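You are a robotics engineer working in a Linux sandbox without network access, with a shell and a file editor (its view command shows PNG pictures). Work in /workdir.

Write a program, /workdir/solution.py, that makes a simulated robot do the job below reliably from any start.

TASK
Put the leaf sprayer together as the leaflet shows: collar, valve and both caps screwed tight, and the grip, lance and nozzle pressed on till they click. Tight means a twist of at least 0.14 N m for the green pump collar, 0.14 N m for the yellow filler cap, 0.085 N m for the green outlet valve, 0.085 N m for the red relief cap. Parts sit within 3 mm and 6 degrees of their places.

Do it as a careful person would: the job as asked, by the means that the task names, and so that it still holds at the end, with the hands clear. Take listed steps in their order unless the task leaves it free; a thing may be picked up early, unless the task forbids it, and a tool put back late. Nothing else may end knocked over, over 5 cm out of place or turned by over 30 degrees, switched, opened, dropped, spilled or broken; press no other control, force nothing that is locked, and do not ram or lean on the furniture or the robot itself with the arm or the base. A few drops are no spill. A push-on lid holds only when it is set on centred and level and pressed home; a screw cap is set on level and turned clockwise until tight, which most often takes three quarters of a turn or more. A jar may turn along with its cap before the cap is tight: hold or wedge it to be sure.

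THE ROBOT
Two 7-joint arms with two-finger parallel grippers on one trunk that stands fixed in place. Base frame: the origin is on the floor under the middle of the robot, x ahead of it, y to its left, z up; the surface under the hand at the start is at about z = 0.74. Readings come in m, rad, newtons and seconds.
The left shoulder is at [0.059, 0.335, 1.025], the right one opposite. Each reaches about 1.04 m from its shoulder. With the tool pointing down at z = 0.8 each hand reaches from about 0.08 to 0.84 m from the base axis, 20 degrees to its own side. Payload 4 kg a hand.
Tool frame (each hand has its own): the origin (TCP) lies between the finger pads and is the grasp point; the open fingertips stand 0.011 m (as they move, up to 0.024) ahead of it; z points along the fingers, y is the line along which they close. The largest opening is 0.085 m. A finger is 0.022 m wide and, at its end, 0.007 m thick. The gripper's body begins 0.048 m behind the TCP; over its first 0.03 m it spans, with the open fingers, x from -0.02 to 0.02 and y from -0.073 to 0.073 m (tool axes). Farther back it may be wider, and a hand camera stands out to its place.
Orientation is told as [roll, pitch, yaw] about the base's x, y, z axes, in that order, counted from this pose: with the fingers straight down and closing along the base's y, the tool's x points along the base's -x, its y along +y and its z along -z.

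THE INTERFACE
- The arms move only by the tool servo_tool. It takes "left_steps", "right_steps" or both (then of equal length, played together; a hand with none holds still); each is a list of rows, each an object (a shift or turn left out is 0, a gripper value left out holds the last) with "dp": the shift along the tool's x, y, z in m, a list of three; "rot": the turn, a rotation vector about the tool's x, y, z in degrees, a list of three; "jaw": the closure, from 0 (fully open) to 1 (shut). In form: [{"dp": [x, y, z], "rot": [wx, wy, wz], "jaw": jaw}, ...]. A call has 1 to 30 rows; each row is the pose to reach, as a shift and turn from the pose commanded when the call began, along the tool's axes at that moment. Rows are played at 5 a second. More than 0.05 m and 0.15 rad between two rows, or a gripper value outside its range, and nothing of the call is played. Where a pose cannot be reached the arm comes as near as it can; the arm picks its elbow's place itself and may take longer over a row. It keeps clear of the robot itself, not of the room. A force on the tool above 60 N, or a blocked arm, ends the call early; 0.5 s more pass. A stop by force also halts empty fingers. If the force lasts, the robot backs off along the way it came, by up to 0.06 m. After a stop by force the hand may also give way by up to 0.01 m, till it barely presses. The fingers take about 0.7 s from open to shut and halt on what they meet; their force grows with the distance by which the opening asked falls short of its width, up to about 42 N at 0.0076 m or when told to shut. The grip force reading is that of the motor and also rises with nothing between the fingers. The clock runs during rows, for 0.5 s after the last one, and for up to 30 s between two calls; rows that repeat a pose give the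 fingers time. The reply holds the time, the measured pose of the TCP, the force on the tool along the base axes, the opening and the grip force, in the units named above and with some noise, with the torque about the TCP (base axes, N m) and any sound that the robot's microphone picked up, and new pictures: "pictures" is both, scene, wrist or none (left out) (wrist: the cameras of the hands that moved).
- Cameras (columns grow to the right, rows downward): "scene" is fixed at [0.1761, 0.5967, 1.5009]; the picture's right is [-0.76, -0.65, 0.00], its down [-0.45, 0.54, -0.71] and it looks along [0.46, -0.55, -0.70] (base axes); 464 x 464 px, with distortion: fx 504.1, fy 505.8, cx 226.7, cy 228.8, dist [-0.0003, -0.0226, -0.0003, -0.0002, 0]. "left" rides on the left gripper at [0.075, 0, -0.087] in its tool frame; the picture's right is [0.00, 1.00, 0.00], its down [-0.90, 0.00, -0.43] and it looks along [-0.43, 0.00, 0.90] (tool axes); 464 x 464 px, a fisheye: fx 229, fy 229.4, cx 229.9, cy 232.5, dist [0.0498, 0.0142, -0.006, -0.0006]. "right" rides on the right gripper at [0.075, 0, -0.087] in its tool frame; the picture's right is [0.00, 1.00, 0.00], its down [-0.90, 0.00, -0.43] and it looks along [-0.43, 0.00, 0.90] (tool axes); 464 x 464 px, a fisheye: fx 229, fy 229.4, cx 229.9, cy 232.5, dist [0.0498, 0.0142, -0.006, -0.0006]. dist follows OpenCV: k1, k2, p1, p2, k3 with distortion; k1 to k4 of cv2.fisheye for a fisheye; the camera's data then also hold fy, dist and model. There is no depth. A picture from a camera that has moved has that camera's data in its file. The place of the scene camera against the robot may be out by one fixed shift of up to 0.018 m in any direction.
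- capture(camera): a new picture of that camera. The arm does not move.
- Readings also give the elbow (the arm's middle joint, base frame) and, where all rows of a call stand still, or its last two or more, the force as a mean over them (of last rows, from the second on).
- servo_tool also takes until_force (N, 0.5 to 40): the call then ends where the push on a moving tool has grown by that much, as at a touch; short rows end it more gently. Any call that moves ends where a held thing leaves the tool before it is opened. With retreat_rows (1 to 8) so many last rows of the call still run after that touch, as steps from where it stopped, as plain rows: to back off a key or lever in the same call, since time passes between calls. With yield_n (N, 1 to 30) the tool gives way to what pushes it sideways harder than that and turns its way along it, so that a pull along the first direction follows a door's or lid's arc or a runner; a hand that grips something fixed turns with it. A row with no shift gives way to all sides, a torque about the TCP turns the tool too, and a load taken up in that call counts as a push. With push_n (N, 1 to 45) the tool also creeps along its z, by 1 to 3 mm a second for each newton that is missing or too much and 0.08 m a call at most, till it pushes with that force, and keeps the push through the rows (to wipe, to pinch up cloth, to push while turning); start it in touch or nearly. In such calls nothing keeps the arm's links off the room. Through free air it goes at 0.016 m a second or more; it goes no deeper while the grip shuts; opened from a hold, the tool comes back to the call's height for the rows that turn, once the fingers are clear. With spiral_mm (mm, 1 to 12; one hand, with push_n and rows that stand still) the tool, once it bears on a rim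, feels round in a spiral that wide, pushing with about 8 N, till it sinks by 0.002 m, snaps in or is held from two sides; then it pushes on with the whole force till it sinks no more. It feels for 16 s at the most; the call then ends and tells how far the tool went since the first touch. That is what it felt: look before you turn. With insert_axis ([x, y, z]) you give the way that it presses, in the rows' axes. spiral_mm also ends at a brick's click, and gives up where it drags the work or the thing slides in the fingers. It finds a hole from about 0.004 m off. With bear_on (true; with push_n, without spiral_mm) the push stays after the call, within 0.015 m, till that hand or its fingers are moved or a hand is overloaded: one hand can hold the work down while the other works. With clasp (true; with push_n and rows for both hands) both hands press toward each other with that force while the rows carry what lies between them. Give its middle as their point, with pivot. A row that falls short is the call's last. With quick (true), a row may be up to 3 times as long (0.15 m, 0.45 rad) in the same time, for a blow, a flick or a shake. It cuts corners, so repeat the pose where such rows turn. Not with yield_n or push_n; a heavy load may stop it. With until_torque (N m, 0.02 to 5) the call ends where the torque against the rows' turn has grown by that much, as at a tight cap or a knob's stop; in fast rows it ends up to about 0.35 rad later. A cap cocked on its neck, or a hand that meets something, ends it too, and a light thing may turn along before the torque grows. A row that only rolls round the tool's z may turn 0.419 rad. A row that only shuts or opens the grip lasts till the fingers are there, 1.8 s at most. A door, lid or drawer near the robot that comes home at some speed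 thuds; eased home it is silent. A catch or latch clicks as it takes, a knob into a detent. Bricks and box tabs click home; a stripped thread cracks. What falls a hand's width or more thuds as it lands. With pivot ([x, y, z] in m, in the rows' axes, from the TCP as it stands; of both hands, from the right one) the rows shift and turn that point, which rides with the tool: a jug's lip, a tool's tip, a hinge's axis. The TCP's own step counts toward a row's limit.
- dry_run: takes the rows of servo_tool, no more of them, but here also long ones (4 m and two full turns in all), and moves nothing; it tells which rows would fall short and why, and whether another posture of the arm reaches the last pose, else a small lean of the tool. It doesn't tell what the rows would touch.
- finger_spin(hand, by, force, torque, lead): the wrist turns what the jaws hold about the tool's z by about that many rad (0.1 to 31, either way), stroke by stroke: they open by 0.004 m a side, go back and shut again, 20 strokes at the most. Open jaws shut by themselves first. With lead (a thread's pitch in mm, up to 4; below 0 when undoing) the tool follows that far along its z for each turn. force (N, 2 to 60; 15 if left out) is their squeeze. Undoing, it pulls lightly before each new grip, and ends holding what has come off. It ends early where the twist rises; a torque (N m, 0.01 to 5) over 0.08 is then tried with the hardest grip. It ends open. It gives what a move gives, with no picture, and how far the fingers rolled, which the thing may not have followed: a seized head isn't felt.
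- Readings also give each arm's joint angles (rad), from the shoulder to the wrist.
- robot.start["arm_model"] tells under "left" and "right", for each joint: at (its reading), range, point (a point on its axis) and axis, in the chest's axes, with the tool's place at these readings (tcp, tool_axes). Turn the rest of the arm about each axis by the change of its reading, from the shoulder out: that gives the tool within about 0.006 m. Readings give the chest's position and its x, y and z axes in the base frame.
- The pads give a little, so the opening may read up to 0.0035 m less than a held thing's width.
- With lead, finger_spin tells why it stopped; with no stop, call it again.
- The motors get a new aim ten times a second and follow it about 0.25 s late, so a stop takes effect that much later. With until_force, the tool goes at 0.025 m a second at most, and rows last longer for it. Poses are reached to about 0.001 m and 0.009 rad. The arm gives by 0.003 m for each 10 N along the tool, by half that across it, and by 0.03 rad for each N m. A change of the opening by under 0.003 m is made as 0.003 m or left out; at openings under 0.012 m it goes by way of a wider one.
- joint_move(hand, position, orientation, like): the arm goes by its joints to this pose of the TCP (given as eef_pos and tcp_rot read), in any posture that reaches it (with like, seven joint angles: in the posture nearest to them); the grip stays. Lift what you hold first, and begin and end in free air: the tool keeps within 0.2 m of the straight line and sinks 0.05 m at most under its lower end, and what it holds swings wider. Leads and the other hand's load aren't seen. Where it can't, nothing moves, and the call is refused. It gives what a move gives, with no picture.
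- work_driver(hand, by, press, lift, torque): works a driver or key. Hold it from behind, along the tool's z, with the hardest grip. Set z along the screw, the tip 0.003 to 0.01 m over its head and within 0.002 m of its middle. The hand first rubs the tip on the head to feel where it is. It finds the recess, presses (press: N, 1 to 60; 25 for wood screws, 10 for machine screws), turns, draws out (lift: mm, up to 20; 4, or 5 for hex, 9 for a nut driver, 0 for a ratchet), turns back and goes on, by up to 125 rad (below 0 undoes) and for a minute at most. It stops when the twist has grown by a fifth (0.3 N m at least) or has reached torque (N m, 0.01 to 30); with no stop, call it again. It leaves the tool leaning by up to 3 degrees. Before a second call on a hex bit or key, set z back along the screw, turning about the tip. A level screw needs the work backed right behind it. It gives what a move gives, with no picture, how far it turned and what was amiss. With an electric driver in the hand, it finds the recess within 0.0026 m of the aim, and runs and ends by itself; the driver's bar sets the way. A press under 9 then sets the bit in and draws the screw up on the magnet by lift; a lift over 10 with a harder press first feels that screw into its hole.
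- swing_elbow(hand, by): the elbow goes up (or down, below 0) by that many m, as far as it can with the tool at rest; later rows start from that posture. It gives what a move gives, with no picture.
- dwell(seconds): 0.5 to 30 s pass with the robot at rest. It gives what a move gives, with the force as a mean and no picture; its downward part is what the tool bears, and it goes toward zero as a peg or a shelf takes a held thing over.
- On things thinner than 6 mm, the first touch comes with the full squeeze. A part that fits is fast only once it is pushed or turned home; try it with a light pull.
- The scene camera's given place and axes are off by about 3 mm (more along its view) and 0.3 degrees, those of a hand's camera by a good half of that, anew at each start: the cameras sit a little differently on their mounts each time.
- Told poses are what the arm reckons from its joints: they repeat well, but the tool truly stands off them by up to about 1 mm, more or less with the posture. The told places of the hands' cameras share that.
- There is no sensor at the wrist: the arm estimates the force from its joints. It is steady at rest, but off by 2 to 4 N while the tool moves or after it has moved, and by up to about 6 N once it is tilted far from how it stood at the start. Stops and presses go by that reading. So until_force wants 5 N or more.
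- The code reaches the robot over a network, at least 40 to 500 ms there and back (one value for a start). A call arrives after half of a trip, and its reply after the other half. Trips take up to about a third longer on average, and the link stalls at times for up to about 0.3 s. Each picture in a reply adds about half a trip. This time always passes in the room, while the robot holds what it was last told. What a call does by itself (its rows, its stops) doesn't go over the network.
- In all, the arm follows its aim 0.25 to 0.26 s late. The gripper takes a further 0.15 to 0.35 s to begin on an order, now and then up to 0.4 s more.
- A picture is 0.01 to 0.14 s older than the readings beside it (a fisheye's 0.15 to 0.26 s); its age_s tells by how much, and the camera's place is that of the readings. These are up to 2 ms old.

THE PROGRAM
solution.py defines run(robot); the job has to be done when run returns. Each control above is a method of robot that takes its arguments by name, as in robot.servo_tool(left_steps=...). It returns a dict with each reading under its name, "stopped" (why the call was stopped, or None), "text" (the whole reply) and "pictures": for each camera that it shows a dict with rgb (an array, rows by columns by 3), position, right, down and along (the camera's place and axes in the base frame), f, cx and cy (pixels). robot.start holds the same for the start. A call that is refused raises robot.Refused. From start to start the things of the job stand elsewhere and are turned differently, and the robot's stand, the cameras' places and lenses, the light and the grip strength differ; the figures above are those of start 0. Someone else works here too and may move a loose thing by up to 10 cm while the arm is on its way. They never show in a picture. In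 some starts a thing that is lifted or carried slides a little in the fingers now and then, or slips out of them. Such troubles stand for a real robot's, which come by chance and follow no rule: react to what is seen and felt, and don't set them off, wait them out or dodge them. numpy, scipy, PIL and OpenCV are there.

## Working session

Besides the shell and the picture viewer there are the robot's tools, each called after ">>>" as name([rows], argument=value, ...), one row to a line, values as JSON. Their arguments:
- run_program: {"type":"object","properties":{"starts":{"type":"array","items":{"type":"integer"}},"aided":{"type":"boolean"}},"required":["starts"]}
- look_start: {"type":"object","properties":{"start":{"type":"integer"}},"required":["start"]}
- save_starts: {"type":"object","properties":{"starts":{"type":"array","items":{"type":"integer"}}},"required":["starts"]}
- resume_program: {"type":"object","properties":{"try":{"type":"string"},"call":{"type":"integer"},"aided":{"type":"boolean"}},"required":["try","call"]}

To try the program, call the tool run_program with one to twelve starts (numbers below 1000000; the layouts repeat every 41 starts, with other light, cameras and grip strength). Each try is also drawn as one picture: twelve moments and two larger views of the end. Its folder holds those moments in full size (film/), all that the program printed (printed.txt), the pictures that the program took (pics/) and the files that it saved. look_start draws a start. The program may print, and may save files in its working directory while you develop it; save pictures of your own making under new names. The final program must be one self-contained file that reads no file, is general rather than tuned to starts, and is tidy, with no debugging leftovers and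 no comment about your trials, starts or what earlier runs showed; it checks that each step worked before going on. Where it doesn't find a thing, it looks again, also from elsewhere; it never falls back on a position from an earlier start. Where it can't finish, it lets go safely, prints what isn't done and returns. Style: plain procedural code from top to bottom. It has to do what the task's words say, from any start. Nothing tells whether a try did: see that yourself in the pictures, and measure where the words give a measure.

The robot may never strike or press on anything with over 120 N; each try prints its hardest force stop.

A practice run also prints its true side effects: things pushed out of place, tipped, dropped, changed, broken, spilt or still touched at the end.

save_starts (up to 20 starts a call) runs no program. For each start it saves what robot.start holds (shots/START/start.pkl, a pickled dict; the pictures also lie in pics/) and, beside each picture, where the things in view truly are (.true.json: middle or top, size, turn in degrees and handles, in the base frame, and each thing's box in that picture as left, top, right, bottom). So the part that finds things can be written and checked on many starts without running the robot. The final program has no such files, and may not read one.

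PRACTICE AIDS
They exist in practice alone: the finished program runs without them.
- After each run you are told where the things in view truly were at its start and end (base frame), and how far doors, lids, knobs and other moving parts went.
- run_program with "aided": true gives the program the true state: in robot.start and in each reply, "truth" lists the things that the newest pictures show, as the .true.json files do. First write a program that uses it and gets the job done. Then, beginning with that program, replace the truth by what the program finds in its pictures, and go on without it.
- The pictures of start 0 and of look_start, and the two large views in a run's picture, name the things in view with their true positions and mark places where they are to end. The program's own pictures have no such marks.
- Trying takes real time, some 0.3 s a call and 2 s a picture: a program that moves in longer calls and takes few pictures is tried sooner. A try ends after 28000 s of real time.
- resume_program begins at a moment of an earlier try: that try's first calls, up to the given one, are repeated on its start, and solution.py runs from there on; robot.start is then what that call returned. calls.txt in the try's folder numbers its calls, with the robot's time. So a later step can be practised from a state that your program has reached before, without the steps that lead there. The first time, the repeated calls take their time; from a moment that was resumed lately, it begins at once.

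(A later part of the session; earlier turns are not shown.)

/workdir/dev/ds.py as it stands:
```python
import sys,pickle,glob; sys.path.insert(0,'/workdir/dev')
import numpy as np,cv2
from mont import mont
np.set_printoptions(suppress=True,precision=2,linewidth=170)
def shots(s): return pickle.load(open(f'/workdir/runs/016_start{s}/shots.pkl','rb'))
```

```bash
cd /workdir; export OMP_NUM_THREADS=1 OPENBLAS_NUM_THREADS=1; sed -n 565,666p runs/031_start95/log.txt | cut -c1-200; cat dev/pics.py; cat src/a_const.py
```

```text
 672.0 plan_move right slant 30 lean 90 w 50+16 cpu 0.7
 672.0 > take strainer
 681.7  #289 servo r 15  p [ 214.9 -248.3   70.2] sl 30 yaw -151.1 F [-0.7  0.  -2.2] Tz -0.14 w 65.6 q [ 1.   0.2  0.6 -0.6]  
 681.7  picture 97
 681.7  look_closely True sup 0.51 err [-0.2 -1.7 -0.2] tilt 83/83 cpu 0.4
 685.4  #291 servo r 10 {'until_force': 7} p [ 236.2 -238.4   32.5] sl 31 yaw -150.0 F [-2.1  0.5  0.1] Tz -0.04 w 65.6 q [ 1.1  0.2  0.6 -0.6]  
 687.3  #292 servo r 1  p [ 236.7 -238.8   32.8] sl 31 yaw -150.1 F [-0.1  0.6 -1.2] Tz -0.19 w 49.6 q [ 1.1  0.2  0.6 -0.6]  
 688.8  #293 servo r 4  p [ 236.3 -238.5   66.8] sl 31 yaw -150.0 F [-0.2 -1.  -1.9] Tz 0.07 w 49.6 q [ 1.1  0.2  0.7 -0.6]  
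 688.8 > insert right strainer
 696.3  #294 servo r 30  p [  4.1 -77.7 182.1] sl 90 yaw 8.7 F [-1.6  4.  -0.4] Tz -0.03 w 49.3 q [ 1.5 -0.8  1.6  2.1]  
 696.3  picture 98
 696.3  look_in_hand sup 0.42 moved [-0.6 -0.2 -0. ] [-0.   0.1 -0. ] err [ 0.6 -1.7  1. ] tilt 0/1 | before err [ 0.8 -1.7  1.6] tilt 0/1
 696.3  bring target z 75.3 cpu 0.8
 696.3  track_tank True sup 0.67 at [ 652.7 -101.6  749.3] -6.0 err [-2.  -1.   0.7] -0.0 cpu 0.1
 698.6  #296 servo r 5 {'until_force': 7} p [  5.4 -76.8 163.6] sl 90 yaw 8.8 F [1.2 3.1 2.7] Tz 0.03 w 49.3 q [ 1.5 -0.8  1.6  2.1]  
 700.0  #297 servo r 1  p [  4.3 -76.5 162.3] sl 90 yaw 8.8 F [0.8 3.  1. ] Tz 0.30 w 58.1 q [ 1.5 -0.8  1.6  2.1]  
 701.3  #298 servo r 3  p [  15.6 -120.3  162.7] sl 90 yaw 8.7 F [ 0.8  5.1 -1.7] Tz 0.46 w 58.1 q [ 1.5 -0.7  1.7  2.1]  
 703.0  #299 servo r 1  p [  15.6 -120.1  162.6] sl 90 yaw 8.8 F [ 0.8  5.1 -1.7] Tz 0.49 w 0.0 q [ 1.5 -0.7  1.7  2.1]  
 703.0  DEV OVER strainer 108.59439624794693
 703.0  TROUBLE in insert the strainer has slipped
 703.0 > recover strainer
 703.0  > put_away right
 704.0   #300 servo r 1  p [  15.6 -120.1  162.6] sl 90 yaw 8.8 F [ 0.8  5.1 -1.7] Tz 0.48 w 0.0 q [ 1.5 -0.7  1.7  2.1]  
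 705.6   #301 servo r 1  p [  15.6 -120.1  162.6] sl 90 yaw 8.8 F [ 0.8  5.1 -1.7] Tz 0.47 w 8.2 q [ 1.5 -0.7  1.7  2.1]  
 707.1   #302 servo r 4  p [  26.6 -163.9  161.9] sl 90 yaw 8.7 F [1.  6.  0.4] Tz 0.22 w 8.2 q [ 1.6 -0.7  1.8  2. ]  
 707.1  > relocate_tank
 711.8   #303 servo r 18  p [  5.6 -17.1 225.6] sl 0 yaw 10.2 F [-0.4 -0.5 -1.2] Tz -0.03 w 8.2 q [ 0.9 -0.2  1.5  1.3]  
 711.8   picture 99
 711.8   track_tank True sup 0.84 at [ 653.9 -101.9  748. ] -5.7 err [-0.8 -1.3 -0.6] 0.3 cpu 0.1
 711.8  has_dropped_in False  cpu 0.0
 711.8 === MOUNT strainer call 304
 711.8 > search_round strainer
 715.0  #305 servo r 9  p [  -2.6 -116.8  190.5] sl 0 yaw -50.2 F [ 0.8 -0.4 -0.7] Tz -0.07 w 8.2 q [0.7 0.1 1.3 0.5]  
 715.0  picture 100
 715.0  track_tank True sup 0.71 at [ 654.3 -101.7  748. ] -5.6 err [-0.4 -1.1 -0.6] 0.4 cpu 0.1
 715.0  search_parts missing ['strainer'] cpu 0.3
 719.0  #307 servo r 12  p [ -18.9 -129.9  187.3] sl 12 yaw 30.6 F [ 0.1  1.  -0.9] Tz -0.02 w 8.2 q [ 0.6 -0.3  0.9  1.8]  
 719.0  picture 101
 719.0  track_tank True sup 0.66 at [ 655.2 -102.   748.6] -5.9 err [ 0.5 -1.4 -0. ] 0.1 cpu 0.1
 719.0  search_parts missing [] cpu 2.2
 725.1  #309 servo r 13  p [  31.8 -508.3  121.4] sl 0 yaw -29.9 F [-0.1 -0.8 -0.1] Tz -0.07 w 8.2 q [ 0.9 -0.   1.3  1.5]  
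 725.1  picture 102
 725.1  track_tank False sup 0.00 at [ 655.2 -102.   748.6] -5.9 cpu 0.1
 725.1  search_parts missing ['strainer'] cpu 3.8
 732.8  #311 servo r 13  p [  90.9 -122.8  185.6] sl 12 yaw 9.8 F [-0.1 -0.8 -0.6] Tz -0.09 w 8.2 q [ 0.8 -0.2  1.1  1.5]  
 732.8  picture 103
 732.8  track_tank True sup 0.72 at [ 654.9 -102.1  748.8] -5.8 err [ 0.3 -1.4  0.2] 0.2 cpu 0.1
 732.8  search_parts missing ['strainer'] cpu 2.0
 737.4  #313 servo r 7  p [-124.4 -135.6  181.5] sl 0 yaw 30.2 F [-0.5 -0.4 -0.5] Tz -0.10 w 8.2 q [ 0.5 -0.3  1.1  1.7]  
 737.4  picture 104
 737.4  track_tank True sup 0.57 at [ 655.  -102.1  748.3] -5.7 err [ 0.4 -1.5 -0.3] 0.3 cpu 0.1
 737.4  search_parts missing ['strainer'] cpu 1.7
 743.3  #315 servo r 12  p [ 62.   85.9 183.2] sl 12 yaw -30.6 F [-1.2 -0.3 -0.4] Tz -0.14 w 8.2 q [ 1.  -0.1  1.3  0.6]  
 743.3  picture 105
 743.3  track_tank True sup 0.89 at [ 654.5 -102.   748.6] -5.6 err [-0.1 -1.4  0. ] 0.4 cpu 0.1
 743.3  search_parts missing ['strainer'] cpu 1.8
 748.9  #317 servo r 12  p [  87.8 -315.3  182.6] sl 12 yaw -90.0 F [ 0.4  0.  -0.4] Tz -0.05 w 8.2 q [0.8 0.2 1.1 0.2]  
 748.9  picture 106
 748.9  track_tank True sup 0.70 at [ 654.6 -102.9  748.6] -5.2 cpu 0.1
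 748.9  search_parts missing ['strainer'] cpu 1.2
 754.5  #319 servo r 15  p [-155.5   83.3  180.6] sl 0 yaw -10.1 F [ 0.6 -0.5 -0.7] Tz -0.06 w 8.2 q [ 0.7 -0.2  1.2  0.7]  
 754.5  picture 107
 754.5  track_tank True sup 0.70 at [ 654.5 -102.   748.6] -5.1 err [-0.2 -1.3 -0. ] 0.9 cpu 0.1
 754.5  search_parts missing ['strainer'] cpu 2.1
 760.6  #321 servo r 13  p [-134.5 -340.2  181.1] sl 0 yaw -90.1 F [-0.7 -0.8  0.1] Tz -0.24 w 8.2 q [0.4 0.2 1.  0.3]  
 760.6  picture 108
 760.6  track_tank False sup 0.00 at [ 654.5 -102.   748.6] -5.1 cpu 0.1
 760.6  search_parts missing ['strainer'] cpu 2.4
 768.5  #323 servo r 21  p [-270.4 -142.   180.5] sl 0 yaw 49.9 F [ 1.2 -1.7 -0.1] Tz -0.07 w 8.2 q [ 0.2 -0.5  0.9  1.9]  
 768.5  picture 109
 768.5  track_tank True sup 0.76 at [ 654.7 -102.5  748.4] -5.6 err [ 0.  -1.9 -0.2] 0.4 cpu 0.1
 768.5  search_parts missing [] cpu 2.1
 774.6  #325 servo r 14  p [ 105.3 -238.5  125.4] sl 12 yaw -30.4 F [-0.7 -0.6 -2.2] Tz -0.15 w 8.2 q [ 0.9 -0.   1.   1.1]  
 774.6  picture 110
 774.6  track_tank False sup 0.00 at [ 654.7 -102.5  748.4] -5.6 err [ 0.  -1.9 -0.2] 0.4 cpu 0.1
 774.6  search_parts missing ['strainer'] cpu 0.6
 780.3  #327 servo r 18  p [-289.6   75.6  181.5] sl 0 yaw 50.0 F [ 0.5 -1.6 -0.2] Tz -0.12 w 8.2 q [ 0.5 -0.4  1.   1.4]  
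 780.3  picture 111
 780.3  track_tank False sup 0.00 at [ 654.7 -102.5  748.4] -5.6 err [ 0.  -1.9 -0.2] 0.4 cpu 0.1
 780.3  search_parts missing ['strainer'] cpu 0.0
 784.6  #329 servo r 15  p [-253.7 -367.7  181.2] sl 0 yaw 30.0 F [ 0.2 -0.9  0. ] Tz -0.07 w 8.2 q [ 0.2 -0.2  0.9  2.4]  
 784.6  picture 112
 784.6  track_tank False sup 0.00 at [ 654.7 -102.5  748.4] -5.6 cpu 0.1
 784.6  search_parts missing ['strainer'] cpu 0.0
 791.8  #331 servo r 27  p [ 17.  254.1 156. ] sl 36 yaw 52.6 F [-0.1  1.6 -2.7] Tz -0.37 w 8.2 q [ 0.9 -0.2  0.5  1.6]  
 791.8  picture 113
 791.8  track_tank False sup 0.00 at [ 654.7 -102.5  748.4] -5.6 cpu 0.1
 791.8  search_parts missing ['strainer'] cpu 0.0
 794.6  #333 servo r 7  p [-187.1  271.4  176.4] sl 12 yaw 29.7 F [ 0.5  0.1 -1.5] Tz 0.01 w 8.2 q [ 0.8 -0.2  1.1  1.2]  
 794.6  picture 114
 794.6  track_tank False sup 0.00 at [ 654.7 -102.5  748.4] -5.6 err [ 0.  -1.9 -0.2] 0.4 cpu 0.1
 794.6  search_parts missing ['strainer'] cpu 0.0
 796.8  #335 servo r 5  p [-325.3  257.3  177. ] sl 12 yaw 49.8 F [ 0.4 -1.  -1.9] Tz 0.04 w 8.2 q [ 0.6 -0.2  0.9  1.3]  
 796.8  picture 115
 796.8  track_tank False sup 0.00 at [ 654.7 -102.5  748.4] -5.6 err [ 0.  -1.9 -0.2] 0.4 cpu 0.1
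 796.8  search_parts missing ['strainer'] cpu 0.0
 796.8 > recover strainer
 796.8  > relocate_tank
 801.6   #337 servo r 16  p [ -7.2 -16.4 224.9] sl 0 yaw -30.0 F [-1.4  0.  -0.7] Tz -0.14 w 8.2 q [0.8 0.1 1.5 0.7]  
 801.6   picture 116
 801.6   track_tank True sup 0.79 at [ 654.  -102.1  748.3] -5.7 err [-0.7 -1.5 -0.3] 0.3 cpu 0.1
 801.6  has_dropped_in False  cpu 0.0
"""pics.py run:pattern ... : shows the pictures taken just before log lines that match, with the model drawn in."""
import sys,re; sys.path.insert(0,'/workdir/dev')
exec(open('/workdir/dev/snap.py').read()); from mont import mont
def before(run,pat):
    k=None;out=[]
    for l in open(f'/workdir/runs/{run}/log.txt'):
        m=re.search(r'picture (\d+)',l)
        if m: k=int(m[1])
        elif re.search(pat,l): out.append((k,l.strip()))
    return out
def state_of(p,name):
    for h,(n,H) in state.held.items():
        if n==name: return measured(h)@H,NONE
    if name in state.loose: return state.loose[name],screens(name)
    if name in state.mounted: return state.tank@state.mounted[name],NONE
    return None,None
if __name__=='__main__':
    ims=[]
    for a in sys.argv[1:]:
        run,pat=a.split(':',1)
        ks=[(int(k),'') for k in pat.split(',')] if re.fullmatch(r'[\d,]+',pat) else before(run,pat)
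        for k,l in ks:
            p=snap(run,k); print(run,k,l[:150]); T,B=state_of(p,p.step)
            im=cv2.resize(np.uint8(p.rgb)[:,:,::-1].copy(),(320,320),interpolation=cv2.INTER_AREA); ims.append(label(im,f'{run[4:]} {k} {p.step}'))
            if T is not None:
                _,px,*_=in_view({p.step:np.eye(4)},T,p,B); c=project(p,middle(p.step,T))
                ims.append(draw(p,{p.step:np.eye(4)},T,B,size=320,half=max(50,np.ptp(px,axis=0).max()/2+20) if len(px) else 80,centre=c))
            else: ims.append(np.zeros((320,320,3),np.uint8))
    mont(ims,4,'/tmp/m.png')
"""Puts the leaf sprayer together as its leaflet shows.

Lengths are in mm and angles in degrees; only joint angles are in rad. A pose is a 4 x 4 matrix.
A part's own frame has its origin in the middle of its lower end and its z along its axis.
"""
import functools
import itertools
from types import SimpleNamespace

import cv2
import numpy as np
from scipy import ndimage
from scipy.spatial.transform import Rotation

X, Y, Z = np.eye(3)
DOWNWARD = np.diag([-1.0, 1.0, -1.0, 1.0])
HANDS = ("left", "right")
NOTHING = np.zeros((0, 16))

SHOULDER = np.array([60.0, 330.0, 1025.0])
UPPER_ARM, FOREARM, WRIST_TO_TCP, REACH = 420.8, 314.3, 309.5, 718
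JOINT_LIMITS = np.array([2.0, 2.1, 2.9, 2.45, 2.3, 1.95, 2.85])
JOINT_STIFFNESS = 1.16e6  # N mm per rad
FULL_OPENING = 85.2
CAMERA = np.array([75.0, 0.0, -87.0])

TABLE_TOP, BOARD_TOP, TANK_HEIGHT, LEAFLET_WIDTH = 740.0, 748.6, 95.0, 425
SHELF_FRONT, SHELF_BOTTOM = 555, 1450  # no nearer and no lower than this are the shelf and the lamp over the table
CRUISING_HEIGHTS = np.array([125, 160, 200, 240, 280, 302, 340])  # above the table
HOVER, PUSH = 16, 50  # how high above its neck a part is looked at; how far one is pushed out of a tight spot
LEEWAY = 6  # how much higher a part may be let go that has ridden up in the fingers
THREAD_LEAD, FREE_TURN = 3, 700  # mm a turn; the degrees that a cap goes before it begins to bind
TANK_WEIGHT, TANK_HOLD = 3, 0.018  # N; the twist in N m that friction holds the tank against, for each N on it

# The stands that the board has for some of the parts, from its middle: x, y, radius, height.
STANDS = {"barrel": (60, 180, 21, 20), "plunger": (60, 260, 19, 10), "grip": (-60, 330, 14, 14),
          "poppet": (-100, 250, 15, 5), "dip tube": (100, -350, 13, 30), "lance": (70, 340, 13, 20),
          "filter": (-100, -280, 13, 10)}

# The tank's necks: x, y, and their turned sections as for the parts.
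PUMP, FILLER, RELIEF, OUTLET = (0, 58), (0, -60), (-36, 0), (36, 0)
NECKS = {PUMP: [(95, 115, 21.5), (115, 122, 16.75)], FILLER: [(95, 113, 25)],
         RELIEF: [(95, 112, 9.5)], OUTLET: [(95, 112, 9.5)]}
BORES = {PUMP: (120.9, 14.3), FILLER: (111.9, 20.4), RELIEF: (109.6, 6.1), OUTLET: (109.6, 6.1)}

# The parts in the leaflet's order.
#   sections: turned sections (from z, to z, radius[, radius at the upper end]); colours: one for each section
#   holes: rims (z, radius) in the end faces
#   width, bands: the opening at which the fingers hold it, and the stretches of its axis where they may
#   neck, mouth, rest: where it goes, the height at which it meets its partner, the height at which it comes to rest
#   drop: how far it may fall when it is let go; home: its height once it is screwed or pressed on
#   twist: the least twist in N m, for those that are screwed on
PARTS = {
    "seal": dict(sections=[(0, 8, 21.5)], colours=["coral"], holes=[(0, 17.5), (8, 17.5)],
                 width=8, bands=[(0, 8)], neck=PUMP, mouth=122, rest=115.2, drop=7.5),
    "barrel": dict(sections=[(0, 88, 13.75), (88, 96, 21)], colours=["black"] * 2, holes=[(96, 11.8)],
                   width=42, bands=[(88, 96)], neck=PUMP, mouth=123, rest=35.4, drop=6),
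    "ball": dict(sections=[(0, 18.8, 9.4)], colours=["blue"], holes=[],
                 width=19, bands=[(5.4, 13.4)], neck=PUMP, mouth=131.4, rest=39, drop=91),
    "plunger": dict(sections=[(0, 11, 10.5), (11, 107, 4), (107, 109, 4, 2.5)], colours=["coral", None, None], holes=[],
                    width=8, bands=[(75, 107)], neck=PUMP, mouth=131.4, rest=57.9, drop=7),
    "collar": dict(sections=[(0, 33, 26.7)], colours=["green"], holes=[(0, 22), (33, 4.7)],
                   width=54, bands=[(0, 33)], neck=PUMP, mouth=167, rest=110.9, drop=1, home=104.9, twist=0.14),
    "grip": dict(sections=[(0, 14, 9.5), (14, 24, 20), (24, 29, 20, 15)], colours=["black"] * 3, holes=[],
                 width=40, bands=[(14, 24)], neck=PUMP, mouth=167, rest=156, drop=0, home=154.9),
    "poppet": dict(sections=[(0, 18, 5.5), (18, 28, 9.5)], colours=["brass"] * 2, holes=[],
                   width=19, bands=[(18, 28)], neck=RELIEF, mouth=112, rest=93.4, drop=4),
    "strainer": dict(sections=[(0, 3, 18, 20), (3, 42, 20), (42, 52, 25)], colours=["white"] * 3, holes=[(52, 17.5)],
                     width=50, bands=[(42, 52)], neck=FILLER, mouth=113, rest=70.4, drop=5),
    "red cap": dict(sections=[(0, 28, 14.75)], colours=["red"], holes=[(0, 10.25), (28, 2)],
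                    width=30, bands=[(0, 28)], neck=RELIEF, mouth=122, rest=106.4, drop=1, home=100.4, twist=0.085),
    "yellow cap": dict(sections=[(0, 27, 29.5)], colours=["yellow"], holes=[(0, 25.25)],
                       width=59, bands=[(0, 27)], neck=FILLER, mouth=123, rest=107, drop=1, home=100.9, twist=0.14),
    "dip tube": dict(sections=[(0, 80, 4.5), (80, 96, 5.6), (96, 106, 9.5)], colours=["white"] * 3, holes=[(106, 2.5)],
                     width=19, bands=[(96, 106)], neck=OUTLET, mouth=112, rest=15.4, drop=4),
    "valve": dict(sections=[(0, 20, 15), (20, 24, 15, 12.6), (24, 45, 12.6), (45, 59, 10.6)], colours=["green"] * 4,
                  holes=[(0, 10.7), (59, 5.2)],
                  width=21, bands=[(45, 59)], neck=OUTLET, mouth=122, rest=105.9, drop=1, home=99.9, twist=0.085),
    "lance": dict(sections=[(0, 12, 4.75), (12, 29, 9), (29, 75, 4.5), (75, 89, 8)], colours=["brass"] * 4,
                  holes=[(89, 5)],
                  width=16, bands=[(75, 89)], neck=OUTLET, mouth=159, rest=147.9, drop=0, home=146.9),
    "filter": dict(sections=[(0, 11, 4.3), (11, 19, 7.9)], colours=[None, "blue"], holes=[(19, 2)],
                   width=16, bands=[(11, 19)], neck=OUTLET, mouth=236, rest=224.9, drop=1),
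    "nozzle": dict(sections=[(0, 32, 12), (32, 34, 12, 10)], colours=["orange"] * 2, holes=[(0, 8.5)],
                   width=24, bands=[(0, 32), (0, 17)], neck=OUTLET, mouth=244, rest=230.6, drop=0, home=225),
}

# The nozzle's spout points along its x: the height of the spout's axis, and its sections.
SPOUT_HEIGHT, SPOUT = 26, [(10, 21, 6.5), (21, 26, 6.5, 3)]

# The valve's button: how far it stands out from the axis, from z, to z.
BUTTON = 20, 32, 44

# Colours by hue, saturation and value against the tank's white: a shade has the colour where all terms are above 0.
COLOURS = {
    "red": lambda h, s, v: [(h + 14) / 5, (13 - h) / 4, (s - 0.33) / 0.1, (v - 0.1) / 0.1],
    "coral": lambda h, s, v: [(h - 4) / 4, (21 - h) / 4, (s + 0.3 * v - 0.74) / 0.1, (v - 0.12) / 0.1],
    "orange": lambda h, s, v: [(h - 11) / 4, (31 - h) / 4, (s + 0.45 * v - h / 100 - 0.73) / 0.1, (v - 0.15) / 0.1],
    "brass": lambda h, s, v: [(h + 35 * s - 56) / 4, (h - 15 - 15 * np.minimum(v, 1)) / 4, (72 - h) / 5,
                              (s - 0.13) / 0.1, (v - 0.1) / 0.1],
    "yellow": lambda h, s, v: [(h + 20 * s - 48) / 4, (58 - h) / 5, (s + 0.3 * v - 0.73) / 0.1, (v - 0.15) / 0.1],
    "green": lambda h, s, v: [(h - 65) / 15, (170 - h) / 15, (s - 0.15) / 0.1, (v - 0.04) / 0.05],
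    "blue": lambda h, s, v: [(h - 200) / 10, (262 - h) / 10, (s - 0.18) / 0.1, (v - 0.12) / 0.1],
    "black": lambda h, s, v: [(np.maximum(0.55 - 0.58 * s, 0.22) - v) / 0.1],
    "white": lambda h, s, v: [(0.52 - s - 0.33 * np.minimum(v, 1)) / 0.1, (v - 0.33) / 0.1],
}

state = SimpleNamespace()
```

```bash
cd /workdir; cat src/c_world.py src/h_plan.py; cat dev/over.py dev/snap.py
```

```text
# ---------------------------------------------------------------- what stands on the table

def height(name):
    return PARTS[name]["sections"][-1][1]


def middle(name, T):
    return carry(T, height(name) / 2 * Z)


def spun_like(name, T, like):
    """The pose T of a part; a round one is turned about its axis to be as near as it can to the pose like."""
    return T if name == "nozzle" else T @ turn(Z, heading(T[:3, :3].T @ like[:3, 0]))


def turned_pieces(name):
    """The frame, the section and the colour of each turned piece of a part."""
    pieces = [(np.eye(4), s, colour or "plain") for s, colour in zip(PARTS[name]["sections"], PARTS[name]["colours"])]
    return pieces + [(pose(SPOUT_HEIGHT * Z) @ turn(Y, 90), s, "orange") for s in SPOUT if name == "nozzle"]


@functools.lru_cache(None)
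def part_solids(name):
    if name == "seal":
        return np.vstack([placed(turn(Z, a), box(17.5, 21.3, -3, 3, 0, 8)) for a in range(0, 360, 15)])
    return np.vstack([placed(frame, cylinder((s[2] + s[-1]) / 2, s[0], s[1])) for frame, s, _ in turned_pieces(name)])


def part_hull(name):
    """The solids of a part that a hand keeps clear of. The valve's button may point any way."""
    return np.vstack([part_solids(name), cylinder(*BUTTON) if name == "valve" else NOTHING])


@functools.lru_cache(None)
def part_skin(name):
    return skin(part_solids(name), 6)


def tank_solids(skip=None):
    """The tank with all that is on it so far, in its own frame."""
    solids = [box(-60, 60, -100, 100, 0, TANK_HEIGHT), box(-8, 8, -152, -100, 24, 88)]
    solids += [cylinder(r, z0, z1, *neck) for neck, sections in NECKS.items() for z0, z1, r in sections]
    return np.vstack(solids + [placed(T, part_hull(name)) for name, T in state.mounted.items() if name != skip])


def stands(skip=None, grow=0):
    solids = [cylinder(r + grow, -8, h, x, y) for name, (x, y, r, h) in STANDS.items() if name != skip]
    return placed(state.board, solids)


def leaflet_plane():
    return state.board @ pose((178, 0, -9)) @ turn(Y, 28)


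def leaflet():
    """The leaning sheet and the prop behind it."""
    return np.vstack([placed(leaflet_plane(), box(0, 60, *state.leaflet, -20, 315)),
                      placed(state.board, box(255, 330, *state.leaflet, -9, 135))])


def screens(name):
    """What may hide this part from a camera: the leaflet, the stands, the tank and the other parts."""
    others = [placed(T, part_hull(n)) for n, T in state.loose.items() if n != name]
    return np.vstack([leaflet(), stands(), placed(state.tank, tank_solids(name))] + others)


def slab(top):
    """A solid that covers the whole table up to this height."""
    return box(200, 1200, -1200, 1200, 600, top)


def floors():
    return np.vstack([slab(TABLE_TOP), placed(state.board, box(-150, 150, -400, 400, -20, 0))])


def to_do():
    return [name for name, part in PARTS.items() if name not in (state.tight if "twist" in part else state.mounted)]


def obstacles(skip=None):
    """All that the hands keep clear of. Till the tank is found, that is the whole space where it may stand.

    While the next part is missing, its seat belongs to that too: it may have dropped in and stand out of the neck.
    """
    if state.tank is None:
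        return np.array([slab(TABLE_TOP), box(400, 900, -600, 600, 600, TABLE_TOP + 140),
                         box(770, 1100, -100, 600, 600, 1020)])
    missing = [name for name in to_do()[:1] if not (name in state.loose or name in state.mounted or state.held)]
    seats = [placed(state.tank @ on_neck(name, PARTS[name]["rest"]), part_hull(name)) for name in missing]
    return np.vstack([floors(), screens(skip)] + seats)


def floor_under(point):
    """The height of the table, the board or the tank's top at this place."""
    if (abs(carry(inverse(state.tank), point)[:2]) < [60, 100]).all():
        return BOARD_TOP + TANK_HEIGHT
    return BOARD_TOP if (abs(carry(inverse(state.board), point)[:2]) < [150, 400]).all() else TABLE_TOP


def floors_near(point, radius=12):
    return [floor_under(point + radius * d) for d in (X, -X, Y, -Y)]


def on_neck(name, z):
    """The pose in the tank's frame of a part that stands on its neck at this height."""
    return pose((*PARTS[name]["neck"], z)) @ turn(Z, 180)


# ---------------------------------------------------------------- choosing grasps

def band_grasps(name, z0, z1, width, lean, depth):
    """The shallowest grasps at this lean that touch half, three quarters and all of a band, with their prices."""
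    full, across = min(z1 - z0 - 1, 16), depth * np.sin(np.radians(lean))
    axis, wanted = np.arange(z0 + 0.25, z1, 0.5)[:, None] * Z, [max(share * full, 4.5) for share in (0.5, 0.75, 1)]
    solids = part_hull(name)[:-len(SPOUT) if name == "nozzle" else None]
    levels = np.arange(z0 - 8, z1 + 8) if abs(lean) > 90 or z1 < height(name) / 1.9 else np.arange(z1 + 8, z0 - 8, -1)
    for level in levels:
        G = pose((-across, 17.55 * (name == "seal"), level)) @ turn(Y, lean) @ DOWNWARD @ pose(-tip(width) * Z)
        x, _, z = carry(inverse(G), axis).T
        contact = 0.5 * ((abs(x) < 10) & (z < tip(width) - 0.5) & (z > tip(width) - 36)).sum()
        if wanted and contact >= wanted[0]:
            wanted = [length for length in wanted if length > contact]
            if all(clearance(solids, carry(G, hand_shape(width + 1)[1]) + by * Z, 1) > -0.1 for by in (-1, 1)):
                price = 5 * max(1 - contact / full, 0) + abs(lean) / 16 + (depth == 1)
                yield SimpleNamespace(price=price, lean=lean, pose=G, width=width)


@functools.lru_cache(None)
def grasps(name):
    """The ways to hold a part, cheapest first: the tool's lean, its pose in the part's frame, and its opening.

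    The seal is pinched by its wall, all else across its axis.
    """
    found = []
    for lean in [0] + [sign * a for a in (4, 8, 16, 24, 34, 45, 56, 68, 80, 90, 120, 135, 150) for sign in (1, -1)]:
        for depth in (1, 4, 7, 11) if abs(lean) > 30 else (4,):
            for band in PARTS[name]["bands"]:
                found += band_grasps(name, *band, PARTS[name]["width"], lean, depth)
    return sorted([g for g in found if name != "seal" or abs(g.lean) < 30], key=lambda g: g.price)


@functools.lru_cache(None)
def odd_grasps(name):
    """Ways to hold a part that serve only to get it out of a tight spot: by any of its sections, or end to end."""
    found, length = [], round(height(name))
    if name in ("seal", "ball"):
        return found
    for z0, z1, radius in (s for s in PARTS[name]["sections"] if len(s) == 3):
        for z in np.arange(z0, z1 - 7, 20):
            for lean in (0, 24, -24, 56, -56, 90, -90, 120, -120):
                found += list(band_grasps(name, z, min(z + 20, z1), round(2 * radius), lean, 3))[-1:]
    if length < 65:
        G = pose(length / 2 * Z) @ turn(X, 90) @ DOWNWARD @ pose((4 - tip(length)) * Z)
        found.append(SimpleNamespace(price=7, lean=90, pose=G, width=length))
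    return sorted(found, key=lambda g: g.price)


def backed(T, by):
    return T @ pose(-by * Z)


def slant(tool):
    return angle(tool[:3, 2], -Z)


def crowding(T, width, extra, solids, own=NOTHING, bold=False):
    """A price for how near the hand comes to things as it opens by extra at T and backs away; None if it touches."""
    shut, wide = (hand_shape(width + by, 0 if bold else 4)[1] for by in (1, extra))
    floor, things = solids[:2], solids[2:]
    room = 8
    for U, points in ((T, shut), (T, wide), (backed(T, 18), wide), (backed(T, 40), wide)):
        seen = carry(U, points)
        if clearance(floor, seen, 2) < 0.7 or clearance(own, seen, 2) < (-0.2 if points is shut else 1.5):
            return None
        room = min(room, clearance(things, seen, 8))
        if room < (0 if bold else 1.2):
            return None
    return (8 - room) / (2 if bold else 5)


def spins(T, G):
    """The grasp G turned round the axis of a part at T: turns and tool poses, without those from below."""
    lying = abs(T[2, 2]) < 0.8
    for spin in heading(-T[2, :3]) * lying + np.arange(0, 360, 15):
        tool = T @ turn(Z, spin) @ G
        if tool[2, 2] < 0.1:
            yield spin, tool


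def placings(hand, G, width, targets):
    """The tool poses within reach that bring a part, held in the grasp G, to one of the targets."""
    found = [SimpleNamespace(target=t, spin=spin, tool=tool, width=width, q=posture(hand, tool), checked=False)
             for t in targets for spin, tool in ([(0, t.pose @ G)] if t.fixed else spins(t.pose, G))]
    return [place for place in found if place.q is not None]


def room_to_place(hand, place, solids):
    """The price of the crowding where a part is set down; None if the hand cannot do it."""
    tool, rise = place.tool, place.target.rise
    if reachable(hand, [tool, backed(tool, 45), shifted(tool, rise * Z)]) is None:
        return None
    for up in np.arange(10, rise, 15):
        if clearance(solids, carry(shifted(tool, up * Z), hand_shape(place.width)[1]), 3) < 2:
            return None
    return crowding(tool, place.width, 7, solids)


def best_placing(hand, places, q, solids, limit=np.inf):
    """The price and the placing that is cheapest from the posture q; no placing if none is under the limit."""
    best = None
    for price, place in sorted(((effort(hand, p.q, q) + p.target.price, p) for p in places), key=lambda p: p[0]):
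        if price >= limit:
            break
        if not place.checked:
            place.checked, place.crowding = True, room_to_place(hand, place, solids)
        if place.crowding is not None and price + place.crowding < limit:
            limit, best = price + place.crowding, place
    return limit, best


def plan_move(name, choices, targets, bold):
    """The best hand, grasp and opening with which to take a loose part to one of the targets, or None.

    A target tells the part's lowest pose, the height that it is lowered from, a price, and whether its turn is fixed.
    A bold plan does without the room that is otherwise kept in reserve.
    """
    P, solids, best, limit = state.loose[name], obstacles(name), None, np.inf
    own, sided = placed(P, part_hull(name)), name == "nozzle"
    for grasp in choices:
        if grasp.price + 0.5 >= limit:
            continue
        tools = [(spin, tool) for spin, tool in spins(P, grasp.pose) if slant(tool) < 66]
        for hand in HANDS:
            base = grasp.price + 0.8 * (state.at_work == other(hand))
            picks = [(spin, tool, posture(hand, tool, beyond=0.8 * bold)) for spin, tool in tools]
            picks = [(base + effort(hand, q) + slant(tool) / 25, spin, tool, q)
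                     for spin, tool, q in picks if q is not None]
            places, taken = None, 0
            for price, spin, tool, q in sorted(picks, key=lambda p: p[0]):
                if taken == (8 if sided else 2) or price >= limit:
                    break
                if reachable(hand, [tool, backed(tool, 45), shifted(tool, 35 * Z)], 0.8 * bold) is None:
                    continue
                G = turn(Z, spin) @ grasp.pose
                if sided or places is None:
                    places = placings(hand, G, grasp.width, targets)
                for extra in (16, 9) if places else ():
                    tight = crowding(tool, grasp.width, extra, solids, own, bold)
                    if tight is not None:
                        taken, price = taken + 1, price + tight + (extra < 16)
                        rest, place = best_placing(hand, places, q, solids, limit - price)
                        if place:
                            limit = price + rest
                            best = SimpleNamespace(hand=hand, grasp=G, width=grasp.width, extra=extra, targets=targets)
                        break
    return best


def plan_place(hand, targets):
    """The best placing for what the hand holds, or None."""
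    name, H = state.held[hand]
    return best_placing(hand, placings(hand, inverse(H), state.width, targets), joints(hand), obstacles(name))[1]


def neck_targets(name, leeway=0):
    """Targets on a part's neck. One that only drops into its seat may be let go higher by the leeway."""
    part = PARTS[name]
    low = (part["rest"] if "twist" in part else part.get("home", part["rest"])) + part["drop"]
    return [SimpleNamespace(pose=state.tank @ on_neck(name, low + up), rise=part["mouth"] + HOVER - low - up, price=up,
                            fixed=name == "nozzle", final=True)
            for up in range(0, 1 if "home" in part else leeway + 1, 3)]


def free_places(count):
    """Clear spots on the table or the board, in front of the tank where both arms reach."""
    things = obstacles()[2:]
    places = [np.array([x, y, floor_under((x, y, 0))]) for x in range(400, 620, 20) for y in range(-300, 301, 25)]
    places = [p for p in places if len(set(floors_near(p, 50))) == 1 and p[2] <= BOARD_TOP]
    room = np.minimum(distances(things, np.array(places) + 10 * Z).min(0), 110)
    merits = room - [np.hypot(p[0] - 480, p[1]) / 8 for p in places]
    chosen = []
    for k in np.argsort(-merits):
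        if len(chosen) < count and all(np.linalg.norm(places[k] - p) > 90 for p in chosen):
            chosen.append(places[k])
    return chosen


def stopovers(name, lying, lift=0):
    """Targets at which a part can be set down, or let go higher by lift, to be taken up again in a better grasp."""
    radius = max(s[2] for s in PARTS[name]["sections"])
    if lying:
        poses = [(at_rest(name, (90, radius + up), place, yaw), up / 3)
                 for place in free_places(2) for yaw in (130, 180, 230) for up in (1, 9)]
    else:
        poses = [(pose(place + Z), 0) for place in free_places(3)]
    return [SimpleNamespace(pose=shifted(T, lift * Z), rise=2 * HOVER, price=price, fixed=False, final=False)
            for T, price in poses]


def plan_fetch(name):
    """A plan that takes a loose part to its neck, or else to a stopover; None if there is none."""
    upright, lying = stopovers(name, False), stopovers(name, True)
    tries = [(grasps, targets, bold) for bold in (False, True) for targets in (neck_targets(name), upright, lying)]
    for choices, targets, bold in tries + [(odd_grasps, lying + upright, True)]:
        plan = plan_move(name, choices(name), targets, bold)
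        if plan:
            return plan
    return None


def pushing_tools(hand, point, way, own):
    """Poses of the shut hand, upright ones first, with its fingertips just behind a part and as low as the point."""
    points = hand_shape(0, 1)[1]
    for lean, swing_by, yaw in itertools.product((0, 22, 44), (0, 50, -50), range(0, 360, 45)):
        hinge = turn(Z, swing_by)[:3, :3] @ np.cross(outward(hand, point), Z)
        T = pose(point) @ turn(hinge, lean) @ turn(Z, heading(way) + yaw) @ DOWNWARD @ pose(-tip(0) * Z)
        T = shifted(T, (point[2] - carry(T, points)[:, 2].min()) * Z)
        if (lean or not swing_by) and posture(hand, shifted(T, -20 * way), beyond=0.8) is not None:
            starts = (shifted(T, -back * way) for back in range(12, 90, 3))
            yield from itertools.islice((U for U in starts if clearance(own, carry(U, points), 2) > 1.5), 1)


def plan_push(name):
    """The hand, and its first and last pose, to push a part to where it lies freer and nearer; or None."""
    P, solids, points = state.loose[name], obstacles(name), hand_shape(0, 1)[1]
    body, own, centre = carry(P, part_skin(name)), placed(P, part_hull(name)), middle(name, P)
    room = min(clearance(solids, body + 2 * Z), 1.5) - 1
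    ways = [turn(Z, a)[:3, 0] for a in range(0, 360, 15)]
    ways = [way for way in ways if all(clearance(solids, body + 2 * Z + far * way) > room for far in (8, 20, 35, PUSH))]
    merits = [clearance(solids[2:], body + PUSH * way, 60) - np.hypot(*(centre + PUSH * way - 500 * X)[:2]) / 3
              for way in ways]
    for way in (ways[k] for k in np.argsort(merits)[::-1]):
        for share, up, hand in itertools.product((0.5, 0.15, 0.85), (2.5, 11), HANDS):
            point = np.r_[carry(P, share * height(name) * Z)[:2], body[:, 2].min() + up]
            for start in pushing_tools(hand, point, way, own) if point[2] < body[:, 2].max() - 4 else ():
                end = shifted(start, (PUSH + 3) * way)
                tools = [backed(start, 45), backed(start, 20), start, *line(start, end, 12), backed(end, 45)]
                if (reachable(hand, tools, 0.8) is not None and clearance(own, carry(backed(start, 20), points), 2) > 1
                        and all(clearance(solids, carry(T, points), 2) > 1.2 for T in tools)):
                    return SimpleNamespace(hand=hand, start=start, end=end)
    return None


def plan_stroke(name):
    """The best hand and grasp to turn a cap, the turn at which to begin, and how far the hand can go clockwise."""
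    P, solids, best = state.tank @ on_neck(name, PARTS[name]["home"]), obstacles(name), None
    for grasp in grasps(name):
        base = grasp.price + abs(grasp.lean) / 16
        if abs(grasp.lean) > 30 or best and base + 1 >= best.price:
            continue
        tools = [P @ turn(Z, yaw) @ grasp.pose for yaw in range(0, 360, 10)]
        postures = {hand: [reachable(hand, [tool, backed(tool, 40)]) for tool in tools] for hand in HANDS}
        clear = [any(postures[hand][k] is not None for hand in HANDS)
                 and all(clearance(solids, carry(tool, hand_shape(grasp.width + extra)[1]), 4) > 3 for extra in (0, 9))
                 for k, tool in enumerate(tools)]
        for hand in HANDS:
            arc = []
            for k in range(72, -1, -1):
                q = postures[hand][k % 36]
                usable = q is not None and abs(q[5]) > 0.4 and clear[k % 36] and k > 0
                if arc and not (usable and abs(q - arc[-1][1]).max() < 0.4):
                    span = 10 * (arc[0][0] - arc[-1][0])
                    price = base + 300 / (span + 1) + 0.8 * (state.at_work == other(hand))
                    if span >= 30 and (not best or price < best.price):
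                        best = SimpleNamespace(price=price, hand=hand, grasp=grasp.pose, yaw=10 * arc[0][0], span=span)
                    arc = []
                if usable:
                    arc.append((k, q))
    return best

# ---- development: opens the fingers over the neck, or takes a part too deep, to exercise the recovery
def _plan():
    if not hasattr(D,'over'):
        D.r2=np.random.default_rng(int(1e4*abs(state.robot.start['left_eef_pos'][0]+3*state.robot.start['right_eef_pos'][1]))+3)
        ns=[str(n) for n in D.r2.permutation(['seal','barrel','plunger','poppet','strainer','dip tube','filter'])]; D.over=ns[:3]; D.deep=ns[3:]; L('OVER',D.over,'DEEP',D.deep)
_lower=lower
def lower(hand,way,offset):
    _plan(); name=state.held[hand][0]
    if name in D.over:
        D.over.remove(name); z=PARTS[name]['mouth']+D.r2.uniform(-6,10)*(name!='seal')+4*(name=='seal')
        play(hand,line(state.aim[hand],tool_for(hand,state.tank@on_neck(name,z)),4.5),until_force=7)
        set_jaws(hand,opening(hand)+8); glide(hand,backed(state.aim[hand],45)); set_jaws(hand,0); L('DEV OVER',name,z); print('let go over the neck:',name)
        raise Trouble('the %s has slipped'%name)
    return _lower(hand,way,offset)
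_take2=take
def take(name,plan):
    _plan()
    if name in D.deep and name!='seal' and state.loose[name][2,2]>.99:
        D.deep.remove(name); true=plan.grasp; _feel=globals()['feel']
        def f(hand,*goals,**k): return _feel(hand,*goals[:-1],shifted(goals[-1],-4.5*Z),**k)
        globals()['feel']=f; L('DEV DEEP',name)
        try: return _take2(name,plan)
        finally: globals()['feel']=_feel
    return _take2(name,plan)
wrap('has_dropped_in',lambda r,n:'%s %s'%(r,tseat(n) if r else ''))
wrap('bring',lambda r,h,*a:'target z %.1f'%(r[0][2,3]-BOARD_TOP))
exec(open('/workdir/dev/vt.py').read())
def snap(run,k):
    d=pickle.load(open(f'/workdir/runs/{run}/snap/{k:03d}.pkl','rb'))
    for a,b in d.items():
        if a not in('picture','truth','step'): setattr(state,a,b)
    p=SimpleNamespace(**d['picture']); p.rgb=np.float32(p.rgb); p.truth=d['truth']; p.step=d['step']; state.album=[]; return p
```

```bash
cd /workdir; export OMP_NUM_THREADS=1 OPENBLAS_NUM_THREADS=1; python dev/pics.py 031_start95:98,99,100,101,103,105; sed -n 1,60p dev/vt.py | cut -c1-220; cat dev/log.py | cut -c1-260
```

```text
031_start95 98 
031_start95 99 
031_start95 100 
031_start95 101 
031_start95 103 
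031_start95 105 
exec(open('/workdir/dev/ds.py').read())
import time
for f in sorted(glob.glob('/workdir/src/[a-z]_*.py')): exec(compile(open(f).read(),f,'exec'))
TRUE={'seal':'pump seal','barrel':'pump barrel','ball':'valve ball','plunger':'pump plunger','collar':'green pump collar','grip':'black pump grip','poppet':'relief poppet','strainer':'filler strainer','red cap':'red reli
def reset():
    state.mount={h:np.eye(4) for h in HANDS}; state.white={h:np.float32([215,210,198]) for h in HANDS}
    state.shunned={h:[] for h in HANDS}; state.misses={n:[] for n in PARTS}; state.loose={}; state.mounted={}; state.held={}; state.tank=state.board=None; state.leaflet=(25,495); state.tight=set()
def load_set(s):
    reset(); S=shots(s); P=[]
    for sh in S:
        state.reading=sh['reading']; p=developed(sh['hand'],sh['pic']); p.tag=sh['tag']; p.truth={t['name']:t for t in sh['truth']}; P.append(p)
    return P
def true_tank(P):
    t=[p.truth['sprayer tank'] for p in P if 'sprayer tank' in p.truth][0]
    return pose(np.array([*t['centre'][:2],0])*1000+[0,25.5,BOARD_TOP])
NONE=np.zeros((0,16))
def draw(p,things,T,blockers=NONE,half=None,size=300,centre=None,dots=True):
    _,px,n,k,_=in_view(things,T,p,blockers)
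    allp=project(p,carry(T,[[0,0,15]])) if not len(px) else px
    c=(allp.min(0)+allp.max(0))/2 if centre is None else centre; half=half or max(14,np.ptp(allp,axis=0).max()/2+10); s=size/(2*half)
    M=np.array([[s,0,size/2-s*c[0]],[0,s,size/2-s*c[1]]]); im=cv2.warpAffine(np.uint8(p.rgb)[:,:,::-1].copy(),M,(size,size),flags=cv2.INTER_CUBIC)
    if dots:
        for q,kk in zip(px,k): cv2.circle(im,tuple(np.round((q@M[:,:2].T+M[:,2])*16).astype(int).tolist()),14,(0,255,255) if kk=='edge' else (255,0,255) if kk=='hole' else (255,255,0),-1,cv2.LINE_AA,4)
    return im
def label(im,t): cv2.putText(im,t,(2,12),0,.42,(0,0,0),3); cv2.putText(im,t,(2,12),0,.42,(255,255,255),1); return im
def prepared(s):
    P=load_set(s); K=true_tank(P)
    for h in HANDS:
        V=[p for p in P if p.tag=='tank' and p.hand==h]
        if not V: continue
        state.tank=state.board=fit({'tank':np.eye(4)},K,V,NONE,[15,15,.5,.1,.1,8],reaches=(8,5,3,2,1.5),with_camera=True); balance_white(V)
    return P
def truth_of(p_list,name):
    return [p.truth[TRUE[name]] for p in p_list if TRUE[name] in p.truth][-1]
def err(name,T,t):
    c=carry(T,[7*(name=='nozzle'),0,height(name)/2]); return c-np.array(t['centre'])*1000, angle(T[:3,2],Z), t['tilt']
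reset()


# ---- development logging
import pickle, time, traceback, copy, os
np.set_printoptions(suppress=True, precision=1, linewidth=200)
TRUE={'seal':'pump seal','barrel':'pump barrel','ball':'valve ball','plunger':'pump plunger','collar':'green pump collar','grip':'black pump grip','poppet':'relief poppet','strainer':'filler strainer','red cap':'red relief cap','yellow cap':'yellow filler cap'
D=SimpleNamespace(f=None,n=0,pic=0,truth={},depth=0,step='')
def L(*a):
    if D.f is None: D.f=open('log.txt','a')
    D.f.write('%6.1f '%state.reading['time']+' '*D.depth+' '.join(str(x) for x in a)+'\n'); D.f.flush()
def snapshot(): return {k:v for k,v in vars(state).items() if k not in('robot','album','reading')}|{'reading':{k:v for k,v in state.reading.items() if k not in('pictures',)}}
class Spy:
    def __init__(s,r): s.r=r; s.Refused=r.Refused; s.start=r.start
    def __getattr__(s,c):
        def call(**k):
            r=getattr(s.r,c)(**k); D.n+=1
            if r.get('truth'): D.truth={t['name']:t for t in r['truth']}
            if c=='capture': return r
            h=k.get('hand') or ('left' if 'left_steps' in k else 'right' if 'right_steps' in k else state.at_work or 'left')
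            old,state.reading=state.reading,r; T=measured(h)
            p=carry(inverse(state.tank),T[:3,3]) if state.tank is not None else T[:3,3]
            L('#%d'%D.n,c[:5],h[0],len(k.get(h+'_steps',[])),{a:b for a,b in k.items() if a.startswith(('until','push','spir'))} or '','p',p,'sl %.0f yaw %.1f'%(slant(T),heading(T[:3,1])),'F',force(h),'Tz %.2f'%r[h+'_ft_torque'][2],'w %.1f'%opening(h),'q',join
              'HEARD %s'%r['heard'] if r.get('heard') else '','STOP '+r['stopped'][:150] if r['stopped'] else '')
            for l in r['text'].split('\n'):
                if 'leant' in l: L('LEANT',l); print('#%d'%D.n,l)
            if headroom(T)<62: L('HEADROOM %.0f'%headroom(T))
            if r['stopped']: open('stops.txt','a').write('#%d %s\n'%(D.n,r['text']))
            return r
        return call
def tdiff(name,T):
    t=D.truth.get(TRUE[name])
    if not t or T is None: return ''
    return 'err %s tilt %.0f/%d'%(carry(T,[7*(name=='nozzle'),0,height(name)/2])-np.array(t['centre'])*1000,angle(T[:3,2],Z),t['tilt'])+(' yaw %.0f/%d'%(heading(T[:3,0]),t['yaw']) if name=='nozzle' else '')
def ttank():
    t=D.truth.get('sprayer tank')
    return t and pose([t['centre'][0]*1000,t['centre'][1]*1000,BOARD_TOP])@turn(Z,t['yaw']+90)@pose((0,25.5,0))
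def tseat(name):
    t=D.truth.get(TRUE[name]); K=ttank()
    return '' if not t or K is None else 'TRUE seat %s tilt %d relyaw %d'%(carry(inverse(K),np.array(t['centre'])*1000)-[*PARTS[name]['neck'],height(name)/2],t['tilt'],rel(name)[0])
def rel(name):
    t,k=D.truth.get(TRUE[name]),D.truth.get('sprayer tank')
    return t and k and (wrapped(t['yaw']-k['yaw']),k['yaw'],round(t['centre'][2]*1000-BOARD_TOP-height(name)/2,1))
def wrap(fn,after=None,enter=False):
    f=globals()[fn]
    def g(*a,**k):
        if enter: L('>',fn,*[x for x in a if isinstance(x,(str,int,float))]); D.depth+=1
        t=time.process_time()
        try: r=f(*a,**k)
        except Trouble as e: L('TROUBLE in',fn,e); raise
        finally: D.depth-=enter
        if after: L(fn,after(r,*a),'cpu %.1f'%(time.process_time()-t))
        return r
    globals()[fn]=g
_dev=developed
def developed(hand,shot):
    p=_dev(hand,shot); D.pic+=1; p.id=D.pic; os.makedirs('snap',exist_ok=True)
    pickle.dump(dict(snapshot(),picture=dict(vars(p),rgb=np.uint8(p.rgb)),truth=D.truth,step=D.step),open('snap/%03d.pkl'%D.pic,'wb')); L('picture',D.pic); return p
_sup=support
def support(*a): D.sup=_sup(*a); return D.sup
def _tank(r,*a):
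    K=ttank(); return '%s sup %.2f at %s %.1f'%(r,D.sup,state.tank[:3,3],heading(state.tank[:3,0]))+('' if K is None else ' err %s %.1f'%(state.tank[:3,3]-K[:3,3],wrapped(heading(state.tank[:3,0])-heading(K[:3,0]))))
wrap('track_tank',_tank)
wrap('look_closely',lambda r,n,p:'%s sup %.2f %s'%(r,D.sup,tdiff(n,state.loose[n])))
_las=look_at_spout
def look_at_spout(h):
    T=measured(h)@state.held[h][1]; k=D.pic; L('> look_at_spout'); _las(h); U=measured(h)@state.held[h][1]
    L('look_at_spout','pics',D.pic-k,'yaw before %.1f after %.1f'%(heading(T[:3,0]),heading(U[:3,0])),tdiff('nozzle',U))
_lih=look_in_hand
def look_in_hand(h,p,m):
    n,H=state.held[h]; r=_lih(h,p,m); H2=state.held[h][1]; c=(tip(state.width)-6)*Z; M=H2@inverse(H)
    L('look_in_hand','sup %.2f'%support({n:np.eye(4)},measured(h)@H2,[p],NOTHING),'moved',carry(M,c)-c,Rotation.from_matrix(M[:3,:3]).as_rotvec(degrees=True),tdiff(n,measured(h)@H2),'| before',tdiff(n,measured(h)@H)); return r
wrap('look_at_rod',lambda r,p:'%s sup %.2f top %s %s'%(r,D.sup,carry(state.mounted['plunger'],109*Z),tdiff('plunger',state.tank@state.mounted['plunger'])))
_fit=fit
def fit(*a,**k): D.fit=_fit(*a,**k); return D.fit
wrap('look_at_seat',lambda r,n,p:'%s %s tilt %.1f sup %.2f %s'%(r,(inverse(state.tank@state.mounted[n])@D.fit)[:3,3],angle(D.fit[:3,2],Z),D.sup,tseat(n)))
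wrap('feel_for_hole',lambda r,h:r,True)
wrap('search_parts',lambda r,ns,p:'missing %s'%[n for n in ns if n not in state.loose])
wrap('plan_move',lambda r,n,c,t,b:r and '%s slant %.0f lean %.0f w %d+%d%s%s'%(r.hand,slant(state.loose[n]@r.grasp),slant(r.grasp),r.width,r.extra,' BOLD'*b,' ODD'*(c is not grasps(n))))
wrap('plan_stroke',lambda r,n:r and '%s lean %.0f yaw %d span %d'%(r.hand,slant(r.grasp),r.yaw,r.span))
wrap('tank_follows',lambda r,*a:'%.1f turned %.0f rel %s'%(r,state.turned[D.step]+a[2],rel(D.step)))
wrap('lower',lambda r,*a:'z %.1f'%r)
wrap('calibrate',lambda r,h:'%s %s white %s'%(state.mount[h][:3,3],Rotation.from_matrix(state.mount[h][:3,:3]).as_rotvec(degrees=True)*10,state.white[h]))
for fn in 'survey take insert set_down screw stroke check_seat search_round recover put_away park find_tank relocate_tank'.split(): wrap(fn,enter=True)
wrap('press',lambda r,*a:r,True)
wrap('travel')
_mount=mount
def mount(name):
    D.step=name; os.makedirs('snap',exist_ok=True); k=0
    while os.path.exists('snap/step_%s_%d.pkl'%(name,k)): k+=1
    pickle.dump(dict(snapshot(),call=D.n),open('snap/step_%s_%d.pkl'%(name,k),'wb')); L('=== MOUNT',name,'call',D.n); _mount(name)
_run=run
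def run(robot):
    t=time.time()
    try:
        _run(Spy(robot))
        if D.truth:
            seen={}; ps=[]
            for k in range(3): ps+=view(carry(state.tank,150*Z),170,unlike=ps,slopes=(35,180)); seen.update(D.truth)
            D.truth=seen
            for n in state.mounted: L('FINAL',n,tseat(n))
            L('FINAL tank',rel('tank' if 0 else 'collar'))
            for h in HANDS: park(h)
    except Exception: L(traceback.format_exc()); print(traceback.format_exc()[-600:])
    L('END real %.0f cpu %.0f'%(time.time()-t,time.process_time()))
```

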